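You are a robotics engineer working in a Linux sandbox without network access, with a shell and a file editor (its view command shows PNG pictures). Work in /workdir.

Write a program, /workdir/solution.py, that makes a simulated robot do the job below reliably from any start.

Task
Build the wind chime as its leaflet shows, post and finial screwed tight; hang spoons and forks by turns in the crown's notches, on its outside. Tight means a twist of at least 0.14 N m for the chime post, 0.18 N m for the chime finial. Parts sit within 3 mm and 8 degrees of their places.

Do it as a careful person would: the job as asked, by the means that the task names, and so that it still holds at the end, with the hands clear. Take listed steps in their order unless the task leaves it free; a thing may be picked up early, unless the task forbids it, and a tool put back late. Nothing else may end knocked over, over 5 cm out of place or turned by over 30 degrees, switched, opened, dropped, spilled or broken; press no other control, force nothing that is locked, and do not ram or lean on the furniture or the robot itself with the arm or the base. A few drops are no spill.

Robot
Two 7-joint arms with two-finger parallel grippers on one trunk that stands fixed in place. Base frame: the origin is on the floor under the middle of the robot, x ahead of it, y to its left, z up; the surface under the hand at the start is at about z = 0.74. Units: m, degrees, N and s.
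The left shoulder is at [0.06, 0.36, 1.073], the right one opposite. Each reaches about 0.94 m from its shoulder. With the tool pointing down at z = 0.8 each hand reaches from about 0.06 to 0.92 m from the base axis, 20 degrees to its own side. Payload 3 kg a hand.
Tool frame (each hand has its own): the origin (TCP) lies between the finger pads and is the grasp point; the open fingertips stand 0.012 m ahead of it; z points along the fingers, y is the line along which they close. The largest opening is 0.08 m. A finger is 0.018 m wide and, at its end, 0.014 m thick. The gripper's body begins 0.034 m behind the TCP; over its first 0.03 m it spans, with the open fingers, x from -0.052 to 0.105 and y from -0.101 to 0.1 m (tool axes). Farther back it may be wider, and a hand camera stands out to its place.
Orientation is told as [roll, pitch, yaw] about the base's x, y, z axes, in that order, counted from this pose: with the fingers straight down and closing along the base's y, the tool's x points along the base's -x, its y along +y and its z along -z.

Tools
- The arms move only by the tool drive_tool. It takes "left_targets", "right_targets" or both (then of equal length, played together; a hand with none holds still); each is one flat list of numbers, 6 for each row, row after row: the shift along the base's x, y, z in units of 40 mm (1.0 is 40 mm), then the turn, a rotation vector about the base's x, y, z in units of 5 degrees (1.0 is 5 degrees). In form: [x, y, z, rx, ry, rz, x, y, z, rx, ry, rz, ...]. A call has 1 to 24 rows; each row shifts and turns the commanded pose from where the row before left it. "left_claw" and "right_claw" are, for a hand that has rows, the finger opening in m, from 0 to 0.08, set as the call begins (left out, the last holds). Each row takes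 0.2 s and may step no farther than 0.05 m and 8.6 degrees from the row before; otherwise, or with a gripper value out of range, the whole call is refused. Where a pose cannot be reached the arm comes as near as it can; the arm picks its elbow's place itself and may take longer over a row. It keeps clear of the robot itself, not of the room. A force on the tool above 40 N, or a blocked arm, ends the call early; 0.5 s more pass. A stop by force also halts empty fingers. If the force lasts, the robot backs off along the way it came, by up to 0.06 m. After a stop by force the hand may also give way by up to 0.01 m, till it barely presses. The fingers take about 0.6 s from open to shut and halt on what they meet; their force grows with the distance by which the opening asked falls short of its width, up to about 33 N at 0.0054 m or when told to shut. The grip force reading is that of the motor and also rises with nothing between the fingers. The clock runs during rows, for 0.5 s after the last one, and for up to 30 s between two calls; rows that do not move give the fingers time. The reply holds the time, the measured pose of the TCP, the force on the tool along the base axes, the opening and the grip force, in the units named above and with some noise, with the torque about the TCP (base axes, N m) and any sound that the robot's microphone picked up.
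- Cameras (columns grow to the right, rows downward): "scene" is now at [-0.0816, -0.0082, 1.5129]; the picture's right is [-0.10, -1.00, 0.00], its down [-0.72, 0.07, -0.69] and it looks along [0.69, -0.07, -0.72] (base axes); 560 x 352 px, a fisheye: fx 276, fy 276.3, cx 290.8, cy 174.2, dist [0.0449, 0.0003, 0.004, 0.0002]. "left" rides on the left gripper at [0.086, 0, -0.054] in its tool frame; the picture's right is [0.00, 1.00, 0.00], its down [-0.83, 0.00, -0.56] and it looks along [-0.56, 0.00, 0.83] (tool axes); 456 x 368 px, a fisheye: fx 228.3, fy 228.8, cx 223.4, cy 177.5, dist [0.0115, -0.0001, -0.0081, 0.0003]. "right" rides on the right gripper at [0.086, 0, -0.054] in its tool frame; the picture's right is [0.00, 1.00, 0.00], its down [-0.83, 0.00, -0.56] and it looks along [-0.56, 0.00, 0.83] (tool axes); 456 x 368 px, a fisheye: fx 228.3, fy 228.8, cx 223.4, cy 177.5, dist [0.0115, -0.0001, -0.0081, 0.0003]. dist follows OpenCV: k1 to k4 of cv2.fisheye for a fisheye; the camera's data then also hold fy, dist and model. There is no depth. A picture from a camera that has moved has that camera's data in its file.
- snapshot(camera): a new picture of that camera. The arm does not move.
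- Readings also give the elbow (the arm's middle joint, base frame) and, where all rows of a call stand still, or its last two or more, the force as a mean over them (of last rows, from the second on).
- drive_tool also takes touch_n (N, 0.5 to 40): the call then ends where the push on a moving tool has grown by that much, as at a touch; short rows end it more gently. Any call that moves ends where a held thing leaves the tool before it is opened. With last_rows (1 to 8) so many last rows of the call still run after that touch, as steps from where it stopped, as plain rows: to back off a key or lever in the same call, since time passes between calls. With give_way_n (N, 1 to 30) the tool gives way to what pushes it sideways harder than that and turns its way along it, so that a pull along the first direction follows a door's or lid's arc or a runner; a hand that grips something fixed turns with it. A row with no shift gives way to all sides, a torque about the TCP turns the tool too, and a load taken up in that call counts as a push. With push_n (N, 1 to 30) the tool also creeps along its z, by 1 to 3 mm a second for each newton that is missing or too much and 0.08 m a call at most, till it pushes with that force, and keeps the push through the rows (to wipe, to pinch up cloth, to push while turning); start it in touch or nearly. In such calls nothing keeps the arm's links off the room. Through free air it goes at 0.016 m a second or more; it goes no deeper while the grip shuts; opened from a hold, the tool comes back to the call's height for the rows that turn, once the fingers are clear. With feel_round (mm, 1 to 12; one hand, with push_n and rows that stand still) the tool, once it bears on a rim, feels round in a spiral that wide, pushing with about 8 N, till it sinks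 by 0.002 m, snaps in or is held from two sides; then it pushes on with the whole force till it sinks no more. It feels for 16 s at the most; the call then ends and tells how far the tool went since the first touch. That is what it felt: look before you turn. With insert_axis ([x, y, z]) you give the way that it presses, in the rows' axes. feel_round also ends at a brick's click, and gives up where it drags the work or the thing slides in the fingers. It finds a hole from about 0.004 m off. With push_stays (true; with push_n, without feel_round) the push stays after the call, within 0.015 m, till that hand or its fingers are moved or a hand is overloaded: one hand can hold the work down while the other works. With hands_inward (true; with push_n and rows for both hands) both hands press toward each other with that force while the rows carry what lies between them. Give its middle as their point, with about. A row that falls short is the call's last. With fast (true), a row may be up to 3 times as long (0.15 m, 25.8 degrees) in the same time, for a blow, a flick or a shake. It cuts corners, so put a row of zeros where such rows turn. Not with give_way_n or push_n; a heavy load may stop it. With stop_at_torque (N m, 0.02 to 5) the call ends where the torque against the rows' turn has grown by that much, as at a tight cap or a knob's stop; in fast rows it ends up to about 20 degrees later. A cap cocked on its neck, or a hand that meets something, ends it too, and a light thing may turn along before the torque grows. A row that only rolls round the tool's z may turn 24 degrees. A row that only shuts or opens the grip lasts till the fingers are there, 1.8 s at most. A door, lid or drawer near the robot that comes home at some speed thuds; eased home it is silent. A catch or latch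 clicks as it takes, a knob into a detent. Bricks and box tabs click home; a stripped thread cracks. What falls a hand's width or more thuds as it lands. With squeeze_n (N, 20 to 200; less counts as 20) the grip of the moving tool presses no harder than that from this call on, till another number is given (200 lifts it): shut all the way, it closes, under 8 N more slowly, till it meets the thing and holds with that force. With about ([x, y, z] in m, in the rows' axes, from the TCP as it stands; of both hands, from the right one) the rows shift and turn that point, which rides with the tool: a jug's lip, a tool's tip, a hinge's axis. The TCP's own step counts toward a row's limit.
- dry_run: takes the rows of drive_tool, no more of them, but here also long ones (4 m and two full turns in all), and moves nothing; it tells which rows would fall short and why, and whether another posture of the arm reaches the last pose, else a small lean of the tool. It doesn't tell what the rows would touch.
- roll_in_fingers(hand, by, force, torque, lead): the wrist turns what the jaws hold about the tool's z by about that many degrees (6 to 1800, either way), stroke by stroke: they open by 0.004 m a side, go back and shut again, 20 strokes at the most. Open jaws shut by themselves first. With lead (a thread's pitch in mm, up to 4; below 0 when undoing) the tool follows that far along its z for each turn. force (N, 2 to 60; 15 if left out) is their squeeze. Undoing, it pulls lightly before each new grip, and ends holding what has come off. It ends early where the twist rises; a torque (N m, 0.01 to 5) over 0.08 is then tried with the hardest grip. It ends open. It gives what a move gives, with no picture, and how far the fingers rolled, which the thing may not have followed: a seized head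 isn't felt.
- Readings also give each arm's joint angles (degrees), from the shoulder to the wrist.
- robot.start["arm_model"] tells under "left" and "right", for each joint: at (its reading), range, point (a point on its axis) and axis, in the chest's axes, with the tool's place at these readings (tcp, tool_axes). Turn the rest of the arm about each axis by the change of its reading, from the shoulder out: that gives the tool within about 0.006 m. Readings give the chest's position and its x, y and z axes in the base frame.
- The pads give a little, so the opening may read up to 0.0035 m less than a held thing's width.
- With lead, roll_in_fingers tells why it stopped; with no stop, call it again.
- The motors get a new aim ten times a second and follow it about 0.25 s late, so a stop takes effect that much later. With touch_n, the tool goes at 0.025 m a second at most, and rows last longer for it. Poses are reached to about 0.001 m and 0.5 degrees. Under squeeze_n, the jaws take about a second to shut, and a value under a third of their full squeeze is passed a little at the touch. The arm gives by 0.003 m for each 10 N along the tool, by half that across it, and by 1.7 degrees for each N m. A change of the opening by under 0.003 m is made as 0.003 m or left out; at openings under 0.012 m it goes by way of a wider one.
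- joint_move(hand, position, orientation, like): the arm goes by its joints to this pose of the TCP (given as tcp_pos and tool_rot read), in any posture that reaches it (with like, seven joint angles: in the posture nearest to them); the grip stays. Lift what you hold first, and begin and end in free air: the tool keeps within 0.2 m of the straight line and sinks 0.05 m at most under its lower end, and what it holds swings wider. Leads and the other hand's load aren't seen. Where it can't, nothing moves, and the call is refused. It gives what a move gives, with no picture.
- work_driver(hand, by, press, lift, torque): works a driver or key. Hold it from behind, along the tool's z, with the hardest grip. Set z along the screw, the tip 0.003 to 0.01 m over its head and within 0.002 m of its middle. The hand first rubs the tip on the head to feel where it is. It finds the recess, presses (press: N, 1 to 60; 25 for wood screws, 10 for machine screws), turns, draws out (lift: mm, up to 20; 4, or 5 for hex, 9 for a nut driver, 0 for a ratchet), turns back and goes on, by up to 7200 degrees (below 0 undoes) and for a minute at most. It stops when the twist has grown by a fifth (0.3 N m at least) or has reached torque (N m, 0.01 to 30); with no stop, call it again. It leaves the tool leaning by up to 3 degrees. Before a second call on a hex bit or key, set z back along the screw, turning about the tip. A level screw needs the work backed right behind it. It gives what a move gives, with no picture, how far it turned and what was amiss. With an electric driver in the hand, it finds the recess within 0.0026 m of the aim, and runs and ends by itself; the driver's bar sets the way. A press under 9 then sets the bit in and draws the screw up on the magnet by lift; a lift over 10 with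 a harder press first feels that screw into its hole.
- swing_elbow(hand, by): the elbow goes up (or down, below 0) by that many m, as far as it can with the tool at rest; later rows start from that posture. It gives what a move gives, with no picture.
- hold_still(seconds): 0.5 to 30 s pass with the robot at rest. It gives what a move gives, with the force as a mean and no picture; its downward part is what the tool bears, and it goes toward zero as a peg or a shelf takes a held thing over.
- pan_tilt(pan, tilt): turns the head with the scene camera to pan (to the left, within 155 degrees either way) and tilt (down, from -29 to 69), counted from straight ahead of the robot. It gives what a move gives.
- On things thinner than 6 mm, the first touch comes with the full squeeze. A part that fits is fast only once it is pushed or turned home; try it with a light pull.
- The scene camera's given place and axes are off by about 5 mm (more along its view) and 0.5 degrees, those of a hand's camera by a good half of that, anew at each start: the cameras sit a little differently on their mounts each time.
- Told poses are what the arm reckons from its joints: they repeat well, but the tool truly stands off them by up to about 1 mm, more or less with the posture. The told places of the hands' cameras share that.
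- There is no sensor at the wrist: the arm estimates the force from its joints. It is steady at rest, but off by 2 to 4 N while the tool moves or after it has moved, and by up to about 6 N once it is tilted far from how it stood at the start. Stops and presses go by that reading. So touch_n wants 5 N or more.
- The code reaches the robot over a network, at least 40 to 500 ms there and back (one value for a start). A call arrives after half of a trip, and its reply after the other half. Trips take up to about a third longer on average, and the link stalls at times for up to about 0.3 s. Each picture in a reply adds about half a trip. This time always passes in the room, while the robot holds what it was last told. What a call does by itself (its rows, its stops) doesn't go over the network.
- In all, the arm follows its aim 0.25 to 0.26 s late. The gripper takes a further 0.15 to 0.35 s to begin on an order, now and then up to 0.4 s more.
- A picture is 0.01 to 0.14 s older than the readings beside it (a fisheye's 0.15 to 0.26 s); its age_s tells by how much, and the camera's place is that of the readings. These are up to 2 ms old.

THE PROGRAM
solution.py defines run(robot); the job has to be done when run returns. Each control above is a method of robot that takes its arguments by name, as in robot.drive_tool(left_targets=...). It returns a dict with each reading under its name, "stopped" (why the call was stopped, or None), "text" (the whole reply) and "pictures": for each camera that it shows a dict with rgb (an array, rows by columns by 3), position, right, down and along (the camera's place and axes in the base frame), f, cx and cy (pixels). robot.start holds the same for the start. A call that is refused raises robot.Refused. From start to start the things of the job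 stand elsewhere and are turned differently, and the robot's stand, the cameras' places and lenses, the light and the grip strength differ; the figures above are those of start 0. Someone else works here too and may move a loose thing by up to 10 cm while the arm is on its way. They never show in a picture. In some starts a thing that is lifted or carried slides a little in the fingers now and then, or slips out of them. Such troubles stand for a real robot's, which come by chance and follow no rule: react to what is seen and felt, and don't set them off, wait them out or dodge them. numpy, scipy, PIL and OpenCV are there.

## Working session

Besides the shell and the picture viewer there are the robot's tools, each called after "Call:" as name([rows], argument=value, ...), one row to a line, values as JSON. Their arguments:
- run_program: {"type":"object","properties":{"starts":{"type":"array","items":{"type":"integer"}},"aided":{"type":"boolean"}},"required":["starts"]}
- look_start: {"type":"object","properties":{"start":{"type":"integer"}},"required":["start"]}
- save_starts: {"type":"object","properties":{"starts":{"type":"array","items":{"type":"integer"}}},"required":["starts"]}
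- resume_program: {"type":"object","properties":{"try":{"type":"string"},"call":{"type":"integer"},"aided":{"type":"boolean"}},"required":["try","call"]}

Start 0 reads:
t: 0.0
left_tcp_pos: [0.4812, 0.1844, 1.0666]
left_tool_rot: [0.0, 0.1, -0.1]
left_wrist_force: [0.0, 0.0, 0.0]
left_ft_torque: [0.0, 0.0, 0.0]
left_width: 0.08
left_grip_force: 0.1
left_joint angles: [14.2, -15.4, 8.0, 136.0, 2.5, 59.3, 20.6]
left_elbow: [0.052, 0.35, 1.3991]
right_tcp_pos: [0.5699, -0.2928, 1.0895]
right_tool_rot: [0.0, 0.0, 0.0]
right_wrist_force: [0.0, 0.0, 0.0]
right_ft_torque: [0.0, 0.0, 0.0]
right_width: 0.08
right_grip_force: 0.0
right_joint angles: [5.0, -6.5, 2.4, 123.3, 0.3, 63.2, 7.3]
right_elbow: [0.1061, -0.3531, 1.3961]
chest position: [-0.0001, 0.0, 1.073]
chest axes: [[1.0, 0.0, 0.0], [0.0, 1.0, 0.0], [0.0, 0.0, 1.0]]
head pan, tilt: [-5.7, 46.1]
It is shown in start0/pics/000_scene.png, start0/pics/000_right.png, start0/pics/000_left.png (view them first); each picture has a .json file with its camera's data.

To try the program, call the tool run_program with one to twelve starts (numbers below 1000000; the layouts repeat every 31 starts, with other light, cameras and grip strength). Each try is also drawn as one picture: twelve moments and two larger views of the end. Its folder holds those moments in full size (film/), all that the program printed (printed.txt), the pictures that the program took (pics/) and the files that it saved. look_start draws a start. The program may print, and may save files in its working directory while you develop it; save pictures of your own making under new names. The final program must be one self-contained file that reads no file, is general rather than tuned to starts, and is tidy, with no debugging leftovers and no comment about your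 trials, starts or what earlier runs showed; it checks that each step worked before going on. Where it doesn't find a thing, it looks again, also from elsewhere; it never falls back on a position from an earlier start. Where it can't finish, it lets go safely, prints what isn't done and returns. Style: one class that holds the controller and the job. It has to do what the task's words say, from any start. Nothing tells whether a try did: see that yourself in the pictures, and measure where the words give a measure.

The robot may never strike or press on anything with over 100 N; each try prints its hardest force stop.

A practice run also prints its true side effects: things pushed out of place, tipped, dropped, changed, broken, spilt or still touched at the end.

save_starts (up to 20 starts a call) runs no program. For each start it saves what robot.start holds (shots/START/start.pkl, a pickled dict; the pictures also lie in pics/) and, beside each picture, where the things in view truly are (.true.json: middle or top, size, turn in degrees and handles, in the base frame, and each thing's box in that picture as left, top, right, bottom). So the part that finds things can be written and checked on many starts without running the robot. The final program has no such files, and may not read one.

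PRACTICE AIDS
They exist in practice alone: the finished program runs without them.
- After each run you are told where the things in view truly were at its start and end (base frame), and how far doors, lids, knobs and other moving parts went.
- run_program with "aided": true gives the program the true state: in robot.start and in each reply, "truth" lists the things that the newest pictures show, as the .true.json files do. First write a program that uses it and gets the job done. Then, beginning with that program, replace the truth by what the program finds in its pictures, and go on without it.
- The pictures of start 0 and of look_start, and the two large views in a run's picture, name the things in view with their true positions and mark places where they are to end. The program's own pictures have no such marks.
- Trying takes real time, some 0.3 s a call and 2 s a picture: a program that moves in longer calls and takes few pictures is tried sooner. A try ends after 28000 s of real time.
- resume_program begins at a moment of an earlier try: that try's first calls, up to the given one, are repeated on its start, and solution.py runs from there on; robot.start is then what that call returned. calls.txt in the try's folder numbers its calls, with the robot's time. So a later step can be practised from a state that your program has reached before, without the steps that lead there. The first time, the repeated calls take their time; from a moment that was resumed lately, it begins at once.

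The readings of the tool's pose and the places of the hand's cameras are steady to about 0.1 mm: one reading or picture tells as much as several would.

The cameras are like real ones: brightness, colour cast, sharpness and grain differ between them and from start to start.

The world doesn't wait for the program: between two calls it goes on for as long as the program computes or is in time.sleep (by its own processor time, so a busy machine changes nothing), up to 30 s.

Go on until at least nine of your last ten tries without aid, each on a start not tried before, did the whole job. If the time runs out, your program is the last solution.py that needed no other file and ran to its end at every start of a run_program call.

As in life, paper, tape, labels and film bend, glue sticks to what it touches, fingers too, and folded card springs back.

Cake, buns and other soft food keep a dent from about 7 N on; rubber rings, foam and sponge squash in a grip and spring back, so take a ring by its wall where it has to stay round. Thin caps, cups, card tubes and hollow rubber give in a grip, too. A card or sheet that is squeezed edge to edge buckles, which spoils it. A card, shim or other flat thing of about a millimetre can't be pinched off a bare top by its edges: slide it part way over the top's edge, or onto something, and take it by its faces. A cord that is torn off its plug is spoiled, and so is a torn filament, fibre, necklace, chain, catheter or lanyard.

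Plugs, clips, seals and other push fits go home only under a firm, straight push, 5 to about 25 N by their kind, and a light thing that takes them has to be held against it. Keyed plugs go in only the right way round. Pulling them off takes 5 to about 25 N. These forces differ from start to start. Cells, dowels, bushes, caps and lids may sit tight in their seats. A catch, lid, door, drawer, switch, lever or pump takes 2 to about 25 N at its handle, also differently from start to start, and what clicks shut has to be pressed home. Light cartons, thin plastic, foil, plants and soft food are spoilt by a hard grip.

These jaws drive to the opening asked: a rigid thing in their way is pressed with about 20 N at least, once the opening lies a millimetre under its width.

```bash
cd /workdir; ls -laR . | head -50; cat start0/pics/*.json; nproc; free -g; python3 -c "import cv2, scipy, numpy; print(cv2.__version__, scipy.__version__, numpy.__version__)"
```

```text
.:
total 16
drwxr-xr-x  4 agent agent 4096 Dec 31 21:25 .
drwxr-xr-x 22 root  root  4096 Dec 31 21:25 ..
drwxr-xr-x  2 agent agent 4096 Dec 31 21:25 pics
drwxr-xr-x  3 agent agent 4096 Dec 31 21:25 start0

./pics:
total 8
drwxr-xr-x 2 agent agent 4096 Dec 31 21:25 .
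drwxr-xr-x 4 agent agent 4096 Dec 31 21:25 ..

./start0:
total 12
drwxr-xr-x 3 agent agent 4096 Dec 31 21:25 .
drwxr-xr-x 4 agent agent 4096 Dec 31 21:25 ..
drwxr-xr-x 2 agent agent 4096 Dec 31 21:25 pics

./start0/pics:
total 800
drwxr-xr-x 2 agent agent   4096 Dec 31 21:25 .
drwxr-xr-x 3 agent agent   4096 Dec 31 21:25 ..
-rw-r--r-- 1 agent agent    270 Jan  1  1970 000_left.json
-rw-r--r-- 1 agent agent 257213 Jan  1  1970 000_left.png
-rw-r--r-- 1 agent agent    272 Jan  1  1970 000_right.json
-rw-r--r-- 1 agent agent 265982 Jan  1  1970 000_right.png
-rw-r--r-- 1 agent agent    275 Jan  1  1970 000_scene.json
-rw-r--r-- 1 agent agent 273856 Jan  1  1970 000_scene.png
{"position": [0.3955, 0.1855, 1.1218], "right": [0.0011, 1.0, 0.0026], "down": [0.8271, -0.0023, 0.562], "along": [0.562, 0.0015, -0.8272], "f": 228.3, "cx": 223.4, "cy": 177.5, "fy": 228.8, "dist": [0.0115, -0.0001, -0.0081, 0.0003], "model": "fisheye", "age_s": 0.169}{"position": [0.483, -0.2927, 1.1441], "right": [-0.0001, 1.0, 0.0023], "down": [0.8267, -0.0012, 0.5627], "along": [0.5628, 0.002, -0.8267], "f": 228.3, "cx": 223.4, "cy": 177.5, "fy": 228.8, "dist": [0.0115, -0.0001, -0.0081, 0.0003], "model": "fisheye", "age_s": 0.189}{"position": [-0.0816, -0.0082, 1.5129], "right": [-0.0988, -0.9951, 0.0], "down": [-0.7176, 0.0713, -0.6928], "along": [0.6894, -0.0685, -0.7211], "f": 276.0, "cx": 290.8, "cy": 174.2, "fy": 276.3, "dist": [0.0449, 0.0003, 0.004, 0.0002], "model": "fisheye", "age_s": 0.238}2
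               total        used        free      shared  buff/cache   available
Mem:               3           0           3           0           0           3
Swap:              0           0           0
4.12.0 1.16.1 2.3.5
```

View /workdir/start0/pics/000_scene.png

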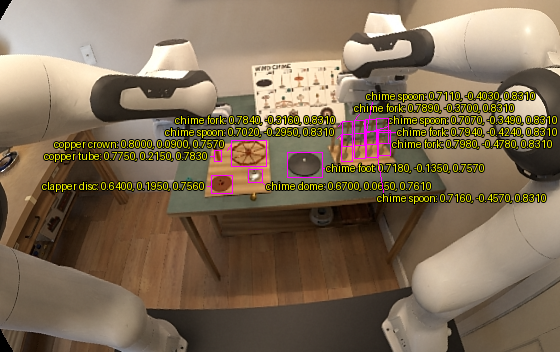

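View /workdir/start0/pics/000_right.png

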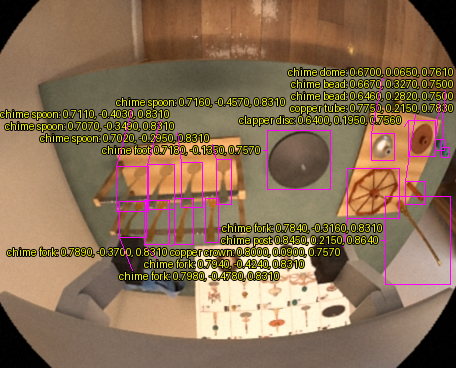

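View /workdir/start0/pics/000_left.png

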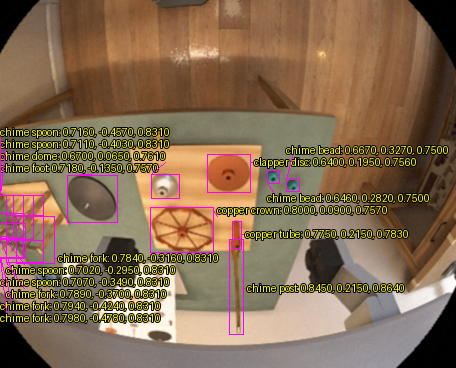

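Call:
save_starts(starts=[0,1,2,3,4,5,6,7,8,9,10,11,12,13,14,15,16,17,18,19])

```text
shots/0: start.pkl, pics/000_scene.true.json, pics/000_right.true.json, pics/000_left.true.json
shots/1: start.pkl, pics/000_scene.true.json, pics/000_right.true.json, pics/000_left.true.json
shots/2: start.pkl, pics/000_scene.true.json, pics/000_right.true.json, pics/000_left.true.json
shots/3: start.pkl, pics/000_scene.true.json, pics/000_right.true.json, pics/000_left.true.json
shots/4: start.pkl, pics/000_scene.true.json, pics/000_right.true.json, pics/000_left.true.json
shots/5: start.pkl, pics/000_scene.true.json, pics/000_right.true.json, pics/000_left.true.json
shots/6: start.pkl, pics/000_scene.true.json, pics/000_right.true.json, pics/000_left.true.json
shots/7: start.pkl, pics/000_scene.true.json, pics/000_right.true.json, pics/000_left.true.json
shots/8: start.pkl, pics/000_scene.true.json, pics/000_right.true.json, pics/000_left.true.json
shots/9: start.pkl, pics/000_scene.true.json, pics/000_right.true.json, pics/000_left.true.json
shots/10: start.pkl, pics/000_scene.true.json, pics/000_right.true.json, pics/000_left.true.json
shots/11: start.pkl, pics/000_scene.true.json, pics/000_right.true.json, pics/000_left.true.json
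shots/12: start.pkl, pics/000_scene.true.json, pics/000_right.true.json, pics/000_left.true.json
shots/13: start.pkl, pics/000_scene.true.json, pics/000_right.true.json, pics/000_left.true.json
shots/14: start.pkl, pics/000_scene.true.json, pics/000_right.true.json, pics/000_left.true.json
shots/15: start.pkl, pics/000_scene.true.json, pics/000_right.true.json, pics/000_left.true.json
shots/16: start.pkl, pics/000_scene.true.json, pics/000_right.true.json, pics/000_left.true.json
shots/17: start.pkl, pics/000_scene.true.json, pics/000_right.true.json, pics/000_left.true.json
shots/18: start.pkl, pics/000_scene.true.json, pics/000_right.true.json, pics/000_left.true.json
shots/19: start.pkl, pics/000_scene.true.json, pics/000_right.true.json, pics/000_left.true.json
```

```bash
cd /workdir; ls -R shots/0; for c in scene left right; do echo; echo $c; cat shots/0/pics/000_$c.true.json; done; python3 -c "
import pickle
d=pickle.load(open('shots/0/start.pkl','rb'))
for k,v in d.items():
    if k=='pictures':
        for c,p in v.items(): print(c,{a:(b if a!='rgb' else b.shape) for a,b in p.items()})
    else: print(k,':',v)
"
```

```text
shots/0:
pics
start.pkl

shots/0/pics:
000_left.json
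000_left.png
000_left.true.json
000_right.json
000_right.png
000_right.true.json
000_scene.json
000_scene.png
000_scene.true.json

scene
{"time_s": 0.0, "things": [{"name": "chime foot", "centre": [0.718, -0.135, 0.757], "size": [0.136, 0.136, 0.034], "yaw": 70.0, "tilt": 0, "foot_top_z": [0.74, 0.774], "box": [287, 152, 322, 177]}, {"name": "clapper disc", "centre": [0.64, 0.195, 0.756], "size": [0.084, 0.084, 0.016], "yaw": -90.0, "tilt": 0, "foot_top_z": [0.748, 0.764], "box": [211, 175, 232, 193]}, {"name": "copper tube", "centre": [0.775, 0.215, 0.783], "size": [0.016, 0.016, 0.07], "yaw": -90.0, "tilt": 0, "foot_top_z": [0.748, 0.818], "box": [214, 150, 221, 161]}, {"name": "chime bead", "centre": [0.646, 0.282, 0.75], "size": [0.024, 0.024, 0.02], "yaw": -10.0, "tilt": 0, "foot_top_z": [0.74, 0.76]}, {"name": "copper crown", "centre": [0.8, 0.09, 0.757], "size": [0.143, 0.143, 0.018], "yaw": -90.0, "tilt": 0, "foot_top_z": [0.748, 0.766], "box": [231, 140, 266, 166]}, {"name": "chime bead", "centre": [0.667, 0.327, 0.75], "size": [0.024, 0.024, 0.02], "yaw": 177.0, "tilt": 0, "foot_top_z": [0.74, 0.76]}, {"name": "chime dome", "centre": [0.67, 0.065, 0.761], "size": [0.06, 0.06, 0.026], "yaw": -90.0, "tilt": 0, "foot_top_z": [0.748, 0.774], "box": [248, 169, 262, 182]}, {"name": "chime spoon", "centre": [0.702, -0.295, 0.831], "size": [0.028, 0.013, 0.137], "yaw": -85.0, "tilt": 0, "foot_top_z": [0.763, 0.9], "box": [341, 134, 352, 161]}, {"name": "chime fork", "centre": [0.784, -0.316, 0.831], "size": [0.021, 0.013, 0.138], "yaw": -85.0, "tilt": 0, "foot_top_z": [0.762, 0.9], "box": [342, 121, 352, 146]}, {"name": "chime spoon", "centre": [0.707, -0.349, 0.831], "size": [0.028, 0.013, 0.137], "yaw": -85.0, "tilt": 0, "foot_top_z": [0.763, 0.9], "box": [354, 133,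 365, 158]}, {"name": "chime fork", "centre": [0.789, -0.37, 0.831], "size": [0.021, 0.013, 0.138], "yaw": -85.0, "tilt": 0, "foot_top_z": [0.762, 0.9], "box": [354, 120, 364, 145]}, {"name": "chime spoon", "centre": [0.711, -0.403, 0.831], "size": [0.028, 0.013, 0.137], "yaw": -85.0, "tilt": 0, "foot_top_z": [0.763, 0.9], "box": [366, 131, 378, 157]}, {"name": "chime fork", "centre": [0.794, -0.424, 0.831], "size": [0.021, 0.013, 0.138], "yaw": -85.0, "tilt": 0, "foot_top_z": [0.762, 0.9], "box": [365, 119, 376, 144]}, {"name": "chime spoon", "centre": [0.716, -0.457, 0.831], "size": [0.028, 0.013, 0.137], "yaw": -85.0, "tilt": 0, "foot_top_z": [0.763, 0.9], "box": [377, 130, 390, 155]}, {"name": "chime fork", "centre": [0.798, -0.478, 0.831], "size": [0.021, 0.013, 0.138], "yaw": -85.0, "tilt": 0, "foot_top_z": [0.762, 0.9], "box": [376, 118, 388, 143]}, {"name": "chime post", "centre": [0.845, 0.215, 0.864], "size": [0.025, 0.025, 0.233], "yaw": -90.0, "tilt": 0, "foot_top_z": [0.748, 0.981]}]}
left
{"time_s": 0.0, "things": [{"name": "chime foot", "centre": [0.718, -0.135, 0.757], "size": [0.136, 0.136, 0.034], "yaw": 70.0, "tilt": 0, "foot_top_z": [0.74, 0.774], "box": [67, 175, 117, 222]}, {"name": "clapper disc", "centre": [0.64, 0.195, 0.756], "size": [0.084, 0.084, 0.016], "yaw": -90.0, "tilt": 0, "foot_top_z": [0.748, 0.764], "box": [207, 154, 250, 192]}, {"name": "copper tube", "centre": [0.775, 0.215, 0.783], "size": [0.016, 0.016, 0.07], "yaw": -90.0, "tilt": 0, "foot_top_z": [0.748, 0.818], "box": [232, 221, 241, 249]}, {"name": "chime bead", "centre": [0.646, 0.282, 0.75], "size": [0.024, 0.024, 0.02], "yaw": -10.0, "tilt": 0, "foot_top_z": [0.74, 0.76], "box": [267, 170, 279, 183]}, {"name": "copper crown", "centre": [0.8, 0.09, 0.757], "size": [0.143, 0.143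, 0.018], "yaw": -90.0, "tilt": 0, "foot_top_z": [0.748, 0.766], "box": [150, 207, 213, 252]}, {"name": "chime bead", "centre": [0.667, 0.327, 0.75], "size": [0.024, 0.024, 0.02], "yaw": 177.0, "tilt": 0, "foot_top_z": [0.74, 0.76], "box": [286, 179, 299, 191]}, {"name": "chime dome", "centre": [0.67, 0.065, 0.761], "size": [0.06, 0.06, 0.026], "yaw": -90.0, "tilt": 0, "foot_top_z": [0.748, 0.774], "box": [151, 174, 179, 198]}, {"name": "chime spoon", "centre": [0.702, -0.295, 0.831], "size": [0.028, 0.013, 0.137], "yaw": -85.0, "tilt": 0, "foot_top_z": [0.763, 0.9], "box": [6, 195, 43, 240]}, {"name": "chime fork", "centre": [0.784, -0.316, 0.831], "size": [0.021, 0.013, 0.138], "yaw": -85.0, "tilt": 0, "foot_top_z": [0.762, 0.9], "box": [16, 216, 54, 263]}, {"name": "chime spoon", "centre": [0.707, -0.349, 0.831], "size": [0.028, 0.013, 0.137], "yaw": -85.0, "tilt": 0, "foot_top_z": [0.763, 0.9], "box": [-4, 195, 33, 239]}, {"name": "chime fork", "centre": [0.789, -0.37, 0.831], "size": [0.021, 0.013, 0.138], "yaw": -85.0, "tilt": 0, "foot_top_z": [0.762, 0.9], "box": [6, 215, 43, 262]}, {"name": "chime spoon", "centre": [0.711, -0.403, 0.831], "size": [0.028, 0.013, 0.137], "yaw": -85.0, "tilt": 0, "foot_top_z": [0.763, 0.9], "box": [-13, 195, 23, 238]}, {"name": "chime fork", "centre": [0.794, -0.424, 0.831], "size": [0.021, 0.013, 0.138], "yaw": -85.0, "tilt": 0, "foot_top_z": [0.762, 0.9], "box": [-2, 223, 25, 257]}, {"name": "chime spoon", "centre": [0.716, -0.457, 0.831], "size": [0.028, 0.013, 0.137], "yaw": -85.0, "tilt": 0, "foot_top_z": [0.763, 0.9], "box": [-21, 195, 13, 236]}, {"name": "chime fork", "centre": [0.798, -0.478, 0.831], "size": [0.021, 0.013, 0.138], "yaw": -85.0, "tilt": 0, "foot_top_z": [0.762, 0.9], "box": [-11, 213, 23, 258]}, {"name": "chime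 post", "centre": [0.845, 0.215, 0.864], "size": [0.025, 0.025, 0.233], "yaw": -90.0, "tilt": 0, "foot_top_z": [0.748, 0.981], "box": [229, 239, 243, 334]}]}
right
{"time_s": 0.0, "things": [{"name": "chime foot", "centre": [0.718, -0.135, 0.757], "size": [0.136, 0.136, 0.034], "yaw": 70.0, "tilt": 0, "foot_top_z": [0.74, 0.774], "box": [267, 130, 330, 189]}, {"name": "clapper disc", "centre": [0.64, 0.195, 0.756], "size": [0.084, 0.084, 0.016], "yaw": -90.0, "tilt": 0, "foot_top_z": [0.748, 0.764], "box": [408, 120, 435, 156]}, {"name": "copper tube", "centre": [0.775, 0.215, 0.783], "size": [0.016, 0.016, 0.07], "yaw": -90.0, "tilt": 0, "foot_top_z": [0.748, 0.818], "box": [405, 181, 425, 204]}, {"name": "chime bead", "centre": [0.646, 0.282, 0.75], "size": [0.024, 0.024, 0.02], "yaw": -10.0, "tilt": 0, "foot_top_z": [0.74, 0.76], "box": [435, 139, 444, 150]}, {"name": "copper crown", "centre": [0.8, 0.09, 0.757], "size": [0.143, 0.143, 0.018], "yaw": -90.0, "tilt": 0, "foot_top_z": [0.748, 0.766], "box": [347, 168, 399, 218]}, {"name": "chime bead", "centre": [0.667, 0.327, 0.75], "size": [0.024, 0.024, 0.02], "yaw": 177.0, "tilt": 0, "foot_top_z": [0.74, 0.76], "box": [441, 147, 449, 157]}, {"name": "chime dome", "centre": [0.67, 0.065, 0.761], "size": [0.06, 0.06, 0.026], "yaw": -90.0, "tilt": 0, "foot_top_z": [0.748, 0.774], "box": [371, 133, 394, 160]}, {"name": "chime spoon", "centre": [0.702, -0.295, 0.831], "size": [0.028, 0.013, 0.137], "yaw": -85.0, "tilt": 0, "foot_top_z": [0.763, 0.9], "box": [216, 159, 231, 204]}, {"name": "chime fork", "centre": [0.784, -0.316, 0.831], "size": [0.021, 0.013, 0.138], "yaw": -85.0, "tilt": 0, "foot_top_z": [0.762, 0.9], "box": [205, 198, 218, 242]}, {"name": "chime spoon", "centre": [0.707, -0.349, 0.831], "size": [0.028, 0.013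, 0.137], "yaw": -85.0, "tilt": 0, "foot_top_z": [0.763, 0.9], "box": [181, 162, 202, 207]}, {"name": "chime fork", "centre": [0.789, -0.37, 0.831], "size": [0.021, 0.013, 0.138], "yaw": -85.0, "tilt": 0, "foot_top_z": [0.762, 0.9], "box": [174, 198, 193, 244]}, {"name": "chime spoon", "centre": [0.711, -0.403, 0.831], "size": [0.028, 0.013, 0.137], "yaw": -85.0, "tilt": 0, "foot_top_z": [0.763, 0.9], "box": [147, 164, 174, 209]}, {"name": "chime fork", "centre": [0.794, -0.424, 0.831], "size": [0.021, 0.013, 0.138], "yaw": -85.0, "tilt": 0, "foot_top_z": [0.762, 0.9], "box": [144, 200, 169, 244]}, {"name": "chime spoon", "centre": [0.716, -0.457, 0.831], "size": [0.028, 0.013, 0.137], "yaw": -85.0, "tilt": 0, "foot_top_z": [0.763, 0.9], "box": [116, 166, 148, 211]}, {"name": "chime fork", "centre": [0.798, -0.478, 0.831], "size": [0.021, 0.013, 0.138], "yaw": -85.0, "tilt": 0, "foot_top_z": [0.762, 0.9], "box": [119, 201, 146, 237]}, {"name": "chime post", "centre": [0.845, 0.215, 0.864], "size": [0.025, 0.025, 0.233], "yaw": -90.0, "tilt": 0, "foot_top_z": [0.748, 0.981], "box": [385, 196, 450, 284]}]}stopped : None
text : t: 0.0
left_tcp_pos: [0.4812, 0.1844, 1.0666]
left_tool_rot: [0.0, 0.1, -0.1]
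left_wrist_force: [0.0, 0.0, 0.0]
left_ft_torque: [0.0, 0.0, 0.0]
left_width: 0.08
left_grip_force: 0.1
left_joint angles: [14.2, -15.4, 8.0, 136.0, 2.5, 59.3, 20.6]
left_elbow: [0.052, 0.35, 1.3991]
right_tcp_pos: [0.5699, -0.2928, 1.0895]
right_tool_rot: [0.0, 0.0, 0.0]
right_wrist_force: [0.0, 0.0, 0.0]
right_ft_torque: [0.0, 0.0, 0.0]
right_width: 0.08
right_grip_force: 0.0
right_joint angles: [5.0, -6.5, 2.4, 123.3, 0.3, 63.2, 7.3]
right_elbow: [0.1061, -0.3531, 1.3961]
chest position: [-0.0001, 0.0, 1.073]
chest axes: [[1.0, 0.0, 0.0], [0.0, 1.0, 0.0], [0.0, 0.0, 1.0]]
head pan, tilt: [-5.7, 46.1]
t : 0.0
left_tcp_pos : [0.4812, 0.1844, 1.0666]
left_tool_rot : [0.0, 0.1, -0.1]
left_wrist_force : [0.0, 0.0, 0.0]
left_ft_torque : [0.0, 0.0, 0.0]
left_width : 0.08
left_grip_force : 0.1
left_joint angles : [14.2, -15.4, 8.0, 136.0, 2.5, 59.3, 20.6]
left_elbow : [0.052, 0.35, 1.3991]
right_tcp_pos : [0.5699, -0.2928, 1.0895]
right_tool_rot : [0.0, 0.0, 0.0]
right_wrist_force : [0.0, 0.0, 0.0]
right_ft_torque : [0.0, 0.0, 0.0]
right_width : 0.08
right_grip_force : 0.0
right_joint angles : [5.0, -6.5, 2.4, 123.3, 0.3, 63.2, 7.3]
right_elbow : [0.1061, -0.3531, 1.3961]
chest position : [-0.0001, 0.0, 1.073]
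chest axes : [[1.0, 0.0, 0.0], [0.0, 1.0, 0.0], [0.0, 0.0, 1.0]]
head pan, tilt : [-5.7, 46.1]
scene {'position': array([-0.0816, -0.0082,  1.5129]), 'right': array([-0.0988, -0.9951,  0.    ]), 'down': array([-0.7176,  0.0713, -0.6928]), 'along': array([ 0.6894, -0.0685, -0.7211]), 'f': 276.0, 'cx': 290.8, 'cy': 174.2, 'fy': 276.3, 'dist': array([0.0449, 0.0003, 0.004 , 0.0002]), 'model': 'fisheye', 'age_s': 0.238, 'rgb': (352, 560, 3)}
right {'position': array([ 0.483 , -0.2927,  1.1441]), 'right': array([-1.0e-04,  1.0e+00,  2.3e-03]), 'down': array([ 0.8267, -0.0012,  0.5627]), 'along': array([ 0.5628,  0.002 , -0.8267]), 'f': 228.3, 'cx': 223.4, 'cy': 177.5, 'fy': 228.8, 'dist': array([ 0.0115, -0.0001, -0.0081,  0.0003]), 'model': 'fisheye', 'age_s': 0.189, 'rgb': (368, 456, 3)}
left {'position': array([0.3955, 0.1855, 1.1218]), 'right': array([0.0011, 1.    , 0.0026]), 'down': array([ 0.8271, -0.0023,  0.562 ]), 'along': array([ 0.562 ,  0.0015, -0.8272]), 'f': 228.3, 'cx': 223.4, 'cy': 177.5, 'fy': 228.8, 'dist': array([ 0.0115, -0.0001, -0.0081,  0.0003]), 'model': 'fisheye', 'age_s': 0.169, 'rgb': (368, 456, 3)}
arm_model : {'left': {'at': [14.19, -15.38, 8.04, 136.02, 2.47, 59.32, 20.58], 'range': [[-164.0, 164.0], [-99.0, 99.0], [-164.0, 164.0], [6.0, 174.0], [-164.0, 164.0], [-33.0, 179.0], [-209.0, 119.0]], 'point': [[0.06, 0.36, 0.0], [0.06, 0.36, 0.0], [-0.0212, 0.3805, 0.3047], [0.0523, 0.3501, 0.3264], [0.3992, 0.2153, 0.2008], [0.3992, 0.2153, 0.2008], [0.4814, 0.1843, 0.0937]], 'axis': [[0.0, 0.0, -1.0], [0.2452, 0.9695, 0.0], [0.2571, -0.065, -0.9642], [0.3735, 0.9269, 0.0371], [-0.8039, 0.3035, 0.5114], [0.3531, 0.9356, 0.0], [0.0013, -0.0005, 1.0]], 'slides': [False, False, False, False, False, False, False], 'tcp': [0.4813, 0.1843, -0.0063], 'tool_axes':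 [[-1.0, 0.0017, 0.0013], [0.0017, 1.0, 0.0005], [-0.0013, 0.0005, -1.0]]}, 'right': {'at': [5.04, -6.48, 2.38, 123.3, 0.3, 63.19, 7.3], 'range': [[-164.0, 164.0], [-99.0, 99.0], [-164.0, 164.0], [6.0, 174.0], [-164.0, 164.0], [-33.0, 179.0], [-209.0, 119.0]], 'point': [[0.06, -0.36, 0.0], [0.06, -0.36, 0.0], [0.0245, -0.3631, 0.314], [0.1058, -0.3525, 0.3233], [0.4826, -0.3041, 0.2236], [0.4826, -0.3041, 0.2236], [0.5698, -0.2929, 0.1166]], 'axis': [[0.0, 0.0, 1.0], [-0.0878, 0.9961, 0.0], [-0.1124, -0.0099, 0.9936], [-0.1288, 0.9917, -0.0047], [0.8852, 0.1128, -0.4512], [-0.1264, 0.992, 0.0], [-0.0002, 0.0, -1.0]], 'slides': [False, False, False, False, False, False, False], 'tcp': [0.5698, -0.2929, 0.0166], 'tool_axes': [[-1.0, 0.0007, 0.0003], [0.0007, 1.0, 0.0], [-0.0002, 0.0, -1.0]]}}
```

Call:
save_starts(starts=[20,21,22,23,24,25,26,27,28,29,30])

```text
shots/20: start.pkl, pics/000_scene.true.json, pics/000_right.true.json, pics/000_left.true.json
shots/21: start.pkl, pics/000_scene.true.json, pics/000_right.true.json, pics/000_left.true.json
shots/22: start.pkl, pics/000_scene.true.json, pics/000_right.true.json, pics/000_left.true.json
shots/23: start.pkl, pics/000_scene.true.json, pics/000_right.true.json, pics/000_left.true.json
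shots/24: start.pkl, pics/000_scene.true.json, pics/000_right.true.json, pics/000_left.true.json
shots/25: start.pkl, pics/000_scene.true.json, pics/000_right.true.json, pics/000_left.true.json
shots/26: start.pkl, pics/000_scene.true.json, pics/000_right.true.json, pics/000_left.true.json
shots/27: start.pkl, pics/000_scene.true.json, pics/000_right.true.json, pics/000_left.true.json
shots/28: start.pkl, pics/000_scene.true.json, pics/000_right.true.json, pics/000_left.true.json
shots/29: start.pkl, pics/000_scene.true.json, pics/000_right.true.json, pics/000_left.true.json
shots/30: start.pkl, pics/000_scene.true.json, pics/000_right.true.json, pics/000_left.true.json
```

```bash
cd /workdir; mkdir -p tmp; python3 -c "
import pickle,cv2,numpy as np,json
for s in range(31):
    d=pickle.load(open(f'shots/{s}/start.pkl','rb'))
    T={}
    for c in ['scene','left','right']:
        for t in json.load(open(f'shots/{s}/pics/000_{c}.true.json'))['things']:
            T[(t['name'],tuple(t['centre']))]=t
    print('---',s,d['left_tcp_pos'],d['right_tcp_pos'],d['head pan, tilt'],d['chest position'])
    for k in sorted(T):
        t=T[k]
        if 'spoon' in k[0] or 'fork' in k[0]: continue
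        print('   ',k[0],t['centre'],t['size'],t['yaw'],t['foot_top_z'])
    print('   ',[(k[0][6],k[1][0],k[1][1],T[k]['yaw']) for k in sorted(T) if 'spoon' in k[0] or 'fork' in k[0]])
" | head -150
python3 -c "
import pickle,cv2,numpy as np
d=pickle.load(open('shots/0/start.pkl','rb'))
for c in ['scene','left','right']:
    cv2.imwrite(f'tmp/{c}.png',cv2.resize(d['pictures'][c]['rgb'][...,::-1],None,fx=3,fy=3,interpolation=cv2.INTER_CUBIC))
"
```

```text
--- 0 [0.4812, 0.1844, 1.0666] [0.5699, -0.2928, 1.0895] [-5.7, 46.1] [-0.0001, 0.0, 1.073]
    chime bead [0.646, 0.282, 0.75] [0.024, 0.024, 0.02] -10.0 [0.74, 0.76]
    chime bead [0.667, 0.327, 0.75] [0.024, 0.024, 0.02] 177.0 [0.74, 0.76]
    chime dome [0.67, 0.065, 0.761] [0.06, 0.06, 0.026] -90.0 [0.748, 0.774]
    chime foot [0.718, -0.135, 0.757] [0.136, 0.136, 0.034] 70.0 [0.74, 0.774]
    chime post [0.845, 0.215, 0.864] [0.025, 0.025, 0.233] -90.0 [0.748, 0.981]
    clapper disc [0.64, 0.195, 0.756] [0.084, 0.084, 0.016] -90.0 [0.748, 0.764]
    copper crown [0.8, 0.09, 0.757] [0.143, 0.143, 0.018] -90.0 [0.748, 0.766]
    copper tube [0.775, 0.215, 0.783] [0.016, 0.016, 0.07] -90.0 [0.748, 0.818]
    [('f', 0.784, -0.316, -85.0), ('f', 0.789, -0.37, -85.0), ('f', 0.794, -0.424, -85.0), ('f', 0.798, -0.478, -85.0), ('s', 0.702, -0.295, -85.0), ('s', 0.707, -0.349, -85.0), ('s', 0.711, -0.403, -85.0), ('s', 0.716, -0.457, -85.0)]
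--- 1 [0.558, 0.2396, 1.0532] [0.6096, -0.2212, 1.0186] [11.2, 44.9] [-0.0001, 0.0002, 1.0732]
    chime bead [0.558, 0.167, 0.75] [0.024, 0.024, 0.02] -101.0 [0.74, 0.76]
    chime bead [0.601, 0.356, 0.75] [0.024, 0.024, 0.02] -62.0 [0.74, 0.76]
    chime dome [0.67, 0.115, 0.761] [0.06, 0.06, 0.026] -90.0 [0.748, 0.774]
    chime foot [0.782, -0.082, 0.757] [0.136, 0.136, 0.034] -112.0 [0.74, 0.774]
    chime post [0.845, 0.265, 0.864] [0.025, 0.025, 0.233] -90.0 [0.748, 0.981]
    clapper disc [0.64, 0.245, 0.756] [0.084, 0.084, 0.016] -90.0 [0.748, 0.764]
    copper crown [0.8, 0.14, 0.757] [0.143, 0.143, 0.018] -90.0 [0.748, 0.766]
    copper tube [0.775, 0.265, 0.783] [0.016, 0.016, 0.07] -90.0 [0.748, 0.818]
    [('f', 0.743, -0.285, -84.0), ('f', 0.748, -0.339, -84.0), ('f', 0.754, -0.392, -84.0), ('f', 0.76, -0.446, -84.0), ('s', 0.66, -0.266, -84.0), ('s', 0.666, -0.319, -84.0), ('s', 0.671, -0.373, -84.0), ('s', 0.677, -0.427, -84.0)]
--- 2 [0.4458, 0.2595, 1.0877] [0.5693, -0.2823, 1.0774] [2.7, 47.3] [-0.0, 0.0, 1.0728]
    chime bead [0.718, 0.391, 0.75] [0.024, 0.024, 0.02] -24.0 [0.74, 0.76]
    chime bead [0.768, 0.315, 0.758] [0.024, 0.024, 0.02] -90.0 [0.748, 0.768]
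    chime dome [0.735, 0.197, 0.761] [0.06, 0.06, 0.026] -2.0 [0.748, 0.774]
    chime foot [0.774, -0.035, 0.757] [0.136, 0.136, 0.034] 63.0 [0.74, 0.774]
    chime post [0.895, 0.315, 0.864] [0.025, 0.025, 0.233] -90.0 [0.748, 0.981]
    clapper disc [0.654, 0.303, 0.756] [0.084, 0.084, 0.016] -107.0 [0.748, 0.764]
    copper crown [0.85, 0.19, 0.757] [0.143, 0.143, 0.018] -90.0 [0.748, 0.766]
    copper tube [0.825, 0.315, 0.783] [0.016, 0.016, 0.07] -90.0 [0.748, 0.818]
    [('f', 0.79, -0.212, -88.0), ('f', 0.791, -0.266, -88.0), ('f', 0.793, -0.32, -88.0), ('f', 0.795, -0.374, -88.0), ('s', 0.709, -0.187, -88.0), ('s', 0.71, -0.241, -88.0), ('s', 0.712, -0.295, -88.0), ('s', 0.714, -0.349, -88.0)]
--- 3 [0.6103, 0.1011, 1.0625] [0.4416, -0.336, 1.1041] [4.2, 55.8] [-0.0, 0.0, 1.073]
    chime bead [0.608, 0.217, 0.75] [0.024, 0.024, 0.02] 95.0 [0.74, 0.76]
    chime bead [0.669, 0.146, 0.758] [0.024, 0.024, 0.02] 4.0 [0.748, 0.768]
    chime dome [0.664, 0.002, 0.761] [0.06, 0.06, 0.026] -91.0 [0.748, 0.774]
    chime foot [0.794, -0.169, 0.757] [0.136, 0.136, 0.034] -95.0 [0.74, 0.774]
    chime post [0.842, 0.149, 0.864] [0.025, 0.025, 0.233] -91.0 [0.748, 0.981]
    clapper disc [0.694, 0.263, 0.748] [0.084, 0.084, 0.016] 96.0 [0.74, 0.756]
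    copper crown [0.795, 0.025, 0.757] [0.143, 0.143, 0.018] -91.0 [0.748, 0.766]
    copper tube [0.772, 0.15, 0.783] [0.016, 0.016, 0.07] -91.0 [0.748, 0.818]
    [('f', 0.666, -0.566, -118.0), ('f', 0.691, -0.518, -118.0), ('f', 0.716, -0.47, -118.0), ('f', 0.741, -0.422, -118.0), ('s', 0.608, -0.504, -118.0), ('s', 0.633, -0.456, -118.0), ('s', 0.658, -0.408, -118.0), ('s', 0.683, -0.36, -118.0)]
--- 4 [0.5008, 0.1872, 1.0864] [0.6454, -0.2578, 1.0079] [5.7, 35.2] [0.0001, -0.0002, 1.073]
    chime bead [0.66, 0.218, 0.758] [0.024, 0.024, 0.02] -88.0 [0.748, 0.768]
    chime bead [0.761, 0.423, 0.75] [0.024, 0.024, 0.02] 64.0 [0.74, 0.76]
    chime dome [0.724, 0.17, 0.761] [0.06, 0.06, 0.026] -88.0 [0.748, 0.774]
    chime foot [0.781, -0.027, 0.757] [0.136, 0.136, 0.034] -145.0 [0.74, 0.774]
    chime post [0.894, 0.325, 0.864] [0.025, 0.025, 0.233] -88.0 [0.748, 0.981]
    clapper disc [0.619, 0.351, 0.755] [0.084, 0.084, 0.016] -4.0 [0.739, 0.77]
    copper crown [0.853, 0.199, 0.757] [0.143, 0.143, 0.018] -88.0 [0.748, 0.766]
    copper tube [0.824, 0.323, 0.783] [0.016, 0.016, 0.07] -88.0 [0.748, 0.818]
    [('f', 0.854, -0.241, -90.0), ('f', 0.855, -0.349, -90.0), ('f', 0.855, -0.295, -90.0), ('f', 0.856, -0.403, -90.0), ('s', 0.774, -0.268, -90.0), ('s', 0.774, -0.214, -90.0), ('s', 0.775, -0.376, -90.0), ('s', 0.775, -0.322, -90.0)]
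--- 5 [0.4611, 0.2613, 1.0722] [0.5945, -0.2966, 1.0263] [0.1, 52.0] [0.0, 0.0001, 1.0729]
    chime bead [0.672, 0.237, 0.758] [0.024, 0.024, 0.02] 16.0 [0.748, 0.768]
    chime bead [0.716, 0.298, 0.758] [0.024, 0.024, 0.02] -102.0 [0.748, 0.768]
    chime dome [0.708, 0.165, 0.761] [0.06, 0.06, 0.026] -75.0 [0.748, 0.774]
    chime foot [0.763, -0.027, 0.757] [0.136, 0.136, 0.034] 87.0 [0.74, 0.774]
    chime post [0.839, 0.355, 0.864] [0.025, 0.025, 0.233] -75.0 [0.748, 0.981]
    clapper disc [0.596, 0.314, 0.756] [0.084, 0.084, 0.016] -95.0 [0.748, 0.764]
    copper crown [0.827, 0.222, 0.757] [0.143, 0.143, 0.018] -75.0 [0.748, 0.766]
    copper tube [0.772, 0.337, 0.783] [0.016, 0.016, 0.07] -75.0 [0.748, 0.818]
    [('f', 0.779, -0.374, -95.0), ('f', 0.783, -0.32, -95.0), ('f', 0.788, -0.266, -95.0), ('f', 0.793, -0.212, -95.0), ('s', 0.701, -0.339, -95.0), ('s', 0.706, -0.285, -95.0), ('s', 0.711, -0.231, -95.0), ('s', 0.715, -0.178, -95.0)]
--- 6 [0.5596, 0.2348, 1.0101] [0.5819, -0.305, 1.1073] [3.6, 51.5] [0.0002, -0.0001, 1.073]
    chime bead [0.645, 0.321, 0.75] [0.024, 0.024, 0.02] -67.0 [0.74, 0.76]
    chime bead [0.681, 0.142, 0.758] [0.024, 0.024, 0.02] -108.0 [0.748, 0.768]
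    chime dome [0.67, 0.065, 0.761] [0.06, 0.06, 0.026] -90.0 [0.748, 0.774]
    chime foot [0.772, -0.114, 0.757] [0.136, 0.136, 0.034] 113.0 [0.74, 0.774]
    chime post [0.845, 0.215, 0.864] [0.025, 0.025, 0.233] -90.0 [0.748, 0.981]
    clapper disc [0.594, 0.221, 0.756] [0.084, 0.084, 0.016] -23.0 [0.748, 0.764]
    copper crown [0.8, 0.09, 0.757] [0.143, 0.143, 0.018] -90.0 [0.748, 0.766]
    copper tube [0.775, 0.215, 0.783] [0.016, 0.016, 0.07] -90.0 [0.748, 0.818]
    [('f', 0.759, -0.298, -64.0), ('f', 0.783, -0.347, -64.0), ('f', 0.806, -0.396, -64.0), ('f', 0.829, -0.444, -64.0), ('s', 0.675, -0.307, -64.0), ('s', 0.698, -0.356, -64.0), ('s', 0.722, -0.405, -64.0), ('s', 0.745, -0.454, -64.0)]
--- 7 [0.6402, 0.2733, 1.0296] [0.5229, -0.2333, 1.0694] [-0.5, 49.6] [-0.0, -0.0, 1.073]
    chime bead [0.564, 0.18, 0.75] [0.024, 0.024, 0.02] 32.0 [0.74, 0.76]
    chime bead [0.718, 0.265, 0.758] [0.024, 0.024, 0.02] -90.0 [0.748, 0.768]
    chime dome [0.67, 0.115, 0.761] [0.06, 0.06, 0.026] -90.0 [0.748, 0.774]
    chime foot [0.757, -0.097, 0.757] [0.136, 0.136, 0.034] 97.0 [0.74, 0.774]
    chime post [0.845, 0.265, 0.864] [0.025, 0.025, 0.233] -90.0 [0.748, 0.981]
    clapper disc [0.635, 0.278, 0.756] [0.084, 0.084, 0.016] 57.0 [0.748, 0.764]
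    copper crown [0.8, 0.14, 0.757] [0.143, 0.143, 0.018] -90.0 [0.748, 0.766]
    copper tube [0.775, 0.265, 0.783] [0.016, 0.016, 0.07] -90.0 [0.748, 0.818]
    [('f', 0.75, -0.255, -83.0), ('f', 0.757, -0.309, -83.0), ('f', 0.763, -0.363, -83.0), ('f', 0.77, -0.416, -83.0), ('s', 0.667, -0.238, -83.0), ('s', 0.674, -0.291, -83.0), ('s', 0.68, -0.345, -83.0), ('s', 0.687, -0.398, -83.0)]
--- 8 [0.543, 0.2053, 1.0802] [0.5149, -0.1817, 1.1003] [-7.2, 48.6] [-0.0001, -0.0, 1.0729]
    chime bead [0.618, 0.428, 0.75] [0.024, 0.024, 0.02] 60.0 [0.74, 0.76]
    chime bead [0.688, 0.401, 0.75] [0.024, 0.024, 0.02] 133.0 [0.74, 0.76]
    chime dome [0.67, 0.165, 0.761] [0.06, 0.06, 0.026] -90.0 [0.748, 0.774]
    chime foot [0.771, -0.024, 0.757] [0.136, 0.136, 0.034] -60.0 [0.74, 0.774]
    chime post [0.845, 0.315, 0.864] [0.025, 0.025, 0.233] -90.0 [0.748, 0.981]
    clapper disc [0.592, 0.292, 0.756] [0.084, 0.084, 0.016] 14.0 [0.748, 0.764]
    copper crown [0.8, 0.19, 0.757] [0.143, 0.143, 0.018] -90.0 [0.748, 0.766]
    copper tube [0.775, 0.315, 0.783] [0.016, 0.016, 0.07] -90.0 [0.748, 0.818]
    [('f', 0.746, -0.43, -109.0), ('f', 0.764, -0.379, -109.0), ('f', 0.782, -0.328, -109.0), ('f', 0.799, -0.277, -109.0), ('s', 0.68, -0.378, -109.0), ('s', 0.698, -0.327, -109.0), ('s', 0.715, -0.276, -109.0), ('s', 0.733, -0.225, -109.0)]
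--- 9 [0.5231, 0.2487, 1.0649] [0.5943, -0.2864, 1.0194] [-15.6, 29.9] [0.0, 0.0001, 1.0731]
    chime bead [0.582, 0.19, 0.758] [0.024, 0.024, 0.02] -122.0 [0.748, 0.768]
    chime bead [0.69, 0.344, 0.75] [0.024, 0.024, 0.02] -158.0 [0.74, 0.76]
    chime dome [0.67, 0.115, 0.761] [0.06, 0.06, 0.026] -90.0 [0.748, 0.774]
    chime foot [0.712, -0.096, 0.757] [0.136, 0.136, 0.034] -179.0 [0.74, 0.774]
    chime post [0.845, 0.265, 0.864] [0.025, 0.025, 0.233] -90.0 [0.748, 0.981]
    clapper disc [0.581, 0.291, 0.756] [0.084, 0.084, 0.016] 46.0 [0.748, 0.764]
    copper crown [0.8, 0.14, 0.757] [0.143, 0.143, 0.018] -90.0 [0.748, 0.766]
    copper tube [0.775, 0.265, 0.783] [0.016, 0.016, 0.07] -90.0 [0.748, 0.818]
    [('f', 0.693, -0.445, -112.0), ('f', 0.713, -0.395, -112.0), ('f', 0.733, -0.345, -112.0), ('f', 0.753, -0.295, -112.0), ('s', 0.629, -0.389, -112.0), ('s', 0.649, -0.339, -112.0), ('s', 0.669, -0.289, -112.0), ('s', 0.69, -0.239, -112.0)]
--- 10 [0.5442, 0.1859, 1.0088] [0.5544, -0.3811, 1.0845] [-11.3, 40.6] [-0.0, 0.0001, 1.0729]
    chime bead [0.738, 0.245, 0.75] [0.024, 0.024, 0.02] -52.0 [0.74, 0.76]
    chime bead [0.768, 0.165, 0.758] [0.024, 0.024, 0.02] -90.0 [0.748, 0.768]
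    chime dome [0.72, 0.015, 0.761] [0.06, 0.06, 0.026] -90.0 [0.748, 0.774]
    chime foot [0.761, -0.163, 0.757] [0.136, 0.136, 0.034] -170.0 [0.74, 0.774]
    chime post [0.895, 0.165, 0.864] [0.025, 0.025, 0.233] -90.0 [0.748, 0.981]
    clapper disc [0.66, 0.146, 0.756] [0.084, 0.084, 0.016] -139.0 [0.748, 0.764]
    copper crown [0.85, 0.04, 0.757] [0.143, 0.143, 0.018] -90.0 [0.748, 0.766]
    copper tube [0.825, 0.165, 0.783] [0.016, 0.016, 0.07] -90.0 [0.748, 0.818]
    [('f', 0.731, -0.549, -117.0), ('f', 0.756, -0.501, -117.0), ('f', 0.781, -0.453, -117.0), ('f', 0.806, -0.405, -117.0), ('s', 0.673, -0.487, -117.0), ('s', 0.698, -0.439, -117.0), ('s', 0.723, -0.391, -117.0), ('s', 0.748, -0.343, -117.0)]
--- 11 [0.6468, 0.1817, 1.0608] [0.259, -0.5952, 1.0085] [6.4, 53.0] [0.0002, 0.0002, 1.0729]
    chime bead [0.658, 0.175, 0.758] [0.024, 0.024, 0.02] -154.0 [0.748, 0.768]
    chime bead [0.664, 0.131, 0.758] [0.024, 0.024, 0.02] 113.0 [0.748, 0.768]
    chime dome [0.67, 0.065, 0.761] [0.06, 0.06, 0.026] -90.0 [0.748, 0.774]
    chime foot [0.725, -0.126, 0.757] [0.136, 0.136, 0.034] 35.0 [0.74, 0.774]
    chime post [0.845, 0.215, 0.864] [0.025, 0.025, 0.233] -90.0 [0.748, 0.981]
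    clapper disc [0.697, 0.261, 0.755] [0.084, 0.084, 0.016] 91.0 [0.74, 0.77]
    copper crown [0.8, 0.09, 0.757] [0.143, 0.143, 0.018] -90.0 [0.748, 0.766]
    copper tube [0.775, 0.215, 0.783] [0.016, 0.016, 0.07] -90.0 [0.748, 0.818]
    [('f', 0.71, -0.308, -86.0), ('f', 0.714, -0.362, -86.0), ('f', 0.717, -0.416, -86.0), ('f', 0.721, -0.47, -86.0), ('s', 0.628, -0.285, -86.0), ('s', 0.632, -0.339, -86.0), ('s', 0.635, -0.393, -86.0), ('s', 0.639, -0.447, -86.0)]
--- 12 [0.5657, 0.4018, 1.0621] [0.5319, -0.1337, 1.0697] [0.5, 50.4] [0.0001, 0.0, 1.073]
    chime bead [0.567, 0.207, 0.75] [0.024, 0.024, 0.02] -154.0 [0.74, 0.76]
    chime bead [0.691, 0.45, 0.75] [0.024, 0.024, 0.02] 49.0 [0.74, 0.76]
    chime dome [0.642, 0.231, 0.761] [0.06, 0.06, 0.026] 79.0 [0.748, 0.774]
    chime foot [0.705, 0.035, 0.757] [0.136, 0.136, 0.034] -13.0 [0.74, 0.774]
    chime post [0.845, 0.365, 0.864] [0.025, 0.025, 0.233] -90.0 [0.748, 0.981]
    clapper disc [0.597, 0.433, 0.753] [0.084, 0.084, 0.016] -5.0 [0.74, 0.766]
    copper crown [0.8, 0.24, 0.757] [0.143, 0.143, 0.018] -90.0 [0.748, 0.766]
    copper tube [0.775, 0.365, 0.783] [0.016, 0.016, 0.07] -90.0 [0.748, 0.818]
    [('f', 0.677, -0.14, -66.0), ('f', 0.699, -0.189, -66.0), ('f', 0.721, -0.239, -66.0), ('f', 0.744, -0.288, -66.0), ('s', 0.592, -0.148, -66.0), ('s', 0.615, -0.197, -66.0), ('s', 0.637, -0.246, -66.0), ('s', 0.659, -0.295, -66.0)]
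--- 13 [0.5618, 0.2398, 1.026] [0.5619, -0.2283, 1.1021] [0.9, 38.0] [0.0001, -0.0, 1.073]
    chime bead [0.699, 0.327, 0.758] [0.024, 0.024, 0.02] -49.0 [0.748, 0.768]
    chime bead [0.718, 0.462, 0.75] [0.024, 0.024, 0.02] -161.0 [0.74, 0.76]
    chime dome [0.67, 0.215, 0.761] [0.06, 0.06, 0.026] -90.0 [0.748, 0.774]
    chime foot [0.819, 0.028, 0.757] [0.136, 0.136, 0.034] -3.0 [0.74, 0.774]
    chime post [0.845, 0.365, 0.864] [0.025, 0.025, 0.233] -90.0 [0.748, 0.981]
    clapper disc [0.585, 0.427, 0.753] [0.084, 0.084, 0.016] 60.0 [0.738, 0.769]
    copper crown [0.8, 0.24, 0.757] [0.143, 0.143, 0.018] -90.0 [0.748, 0.766]
    copper tube [0.775, 0.365, 0.783] [0.016, 0.016, 0.07] -90.0 [0.748, 0.818]
    [('f', 0.714, -0.15, -76.0), ('f', 0.727, -0.202, -76.0), ('f', 0.74, -0.255, -76.0), ('f', 0.752, -0.307, -76.0), ('s', 0.63, -0.141, -76.0), ('s', 0.643, -0.194, -76.0), ('s', 0.655, -0.246, -76.0), ('s', 0.668, -0.299, -76.0)]
--- 14 [0.6001, 0.2505, 1.0393] [0.6202, -0.2939, 1.0364] [-17.7, 42.8] [-0.0001, 0.0, 1.073]
    chime bead [0.639, 0.2, 0.758] [0.024, 0.024, 0.02] -157.0 [0.748, 0.768]
    chime bead [0.736, 0.234, 0.758] [0.024, 0.024, 0.02] 164.0 [0.748, 0.768]
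    chime dome [0.714, 0.175, 0.761] [0.06, 0.06, 0.026] -90.0 [0.748, 0.774]
    chime foot [0.79, -0.039, 0.757] [0.136, 0.136, 0.034] -53.0 [0.74, 0.774]
    chime post [0.89, 0.324, 0.864] [0.025, 0.025, 0.233] -90.0 [0.748, 0.981]
    clapper disc [0.672, 0.359, 0.756] [0.084, 0.084, 0.016] 123.0 [0.748, 0.764]
    copper crown [0.844, 0.2, 0.757] [0.143, 0.143, 0.018] -90.0 [0.748, 0.766]
    copper tube [0.82, 0.325, 0.783] [0.016, 0.016, 0.07] -90.0 [0.748, 0.818]
    [('f', 0.827, -0.222, -83.0), ('f', 0.833, -0.276, -83.0), ('f', 0.839, -0.33, -83.0), ('f', 0.845, -0.383, -83.0), ('s', 0.744, -0.204, -83.0), ('s', 0.75, -0.257, -83.0), ('s', 0.756, -0.311, -83.0), ('s', 0.763, -0.365, -83.0)]Traceback (most recent call last):
  File "<string>", line 13, in <module>
    print('   ',k[0],t['centre'],t['size'],t['yaw'],t['foot_top_z'])
    ~~~~~^^^^^^^^^^^^^^^^^^^^^^^^^^^^^^^^^^^^^^^^^^^^^^^^^^^^^^^^^^^
BrokenPipeError: [Errno 32] Broken pipe
```

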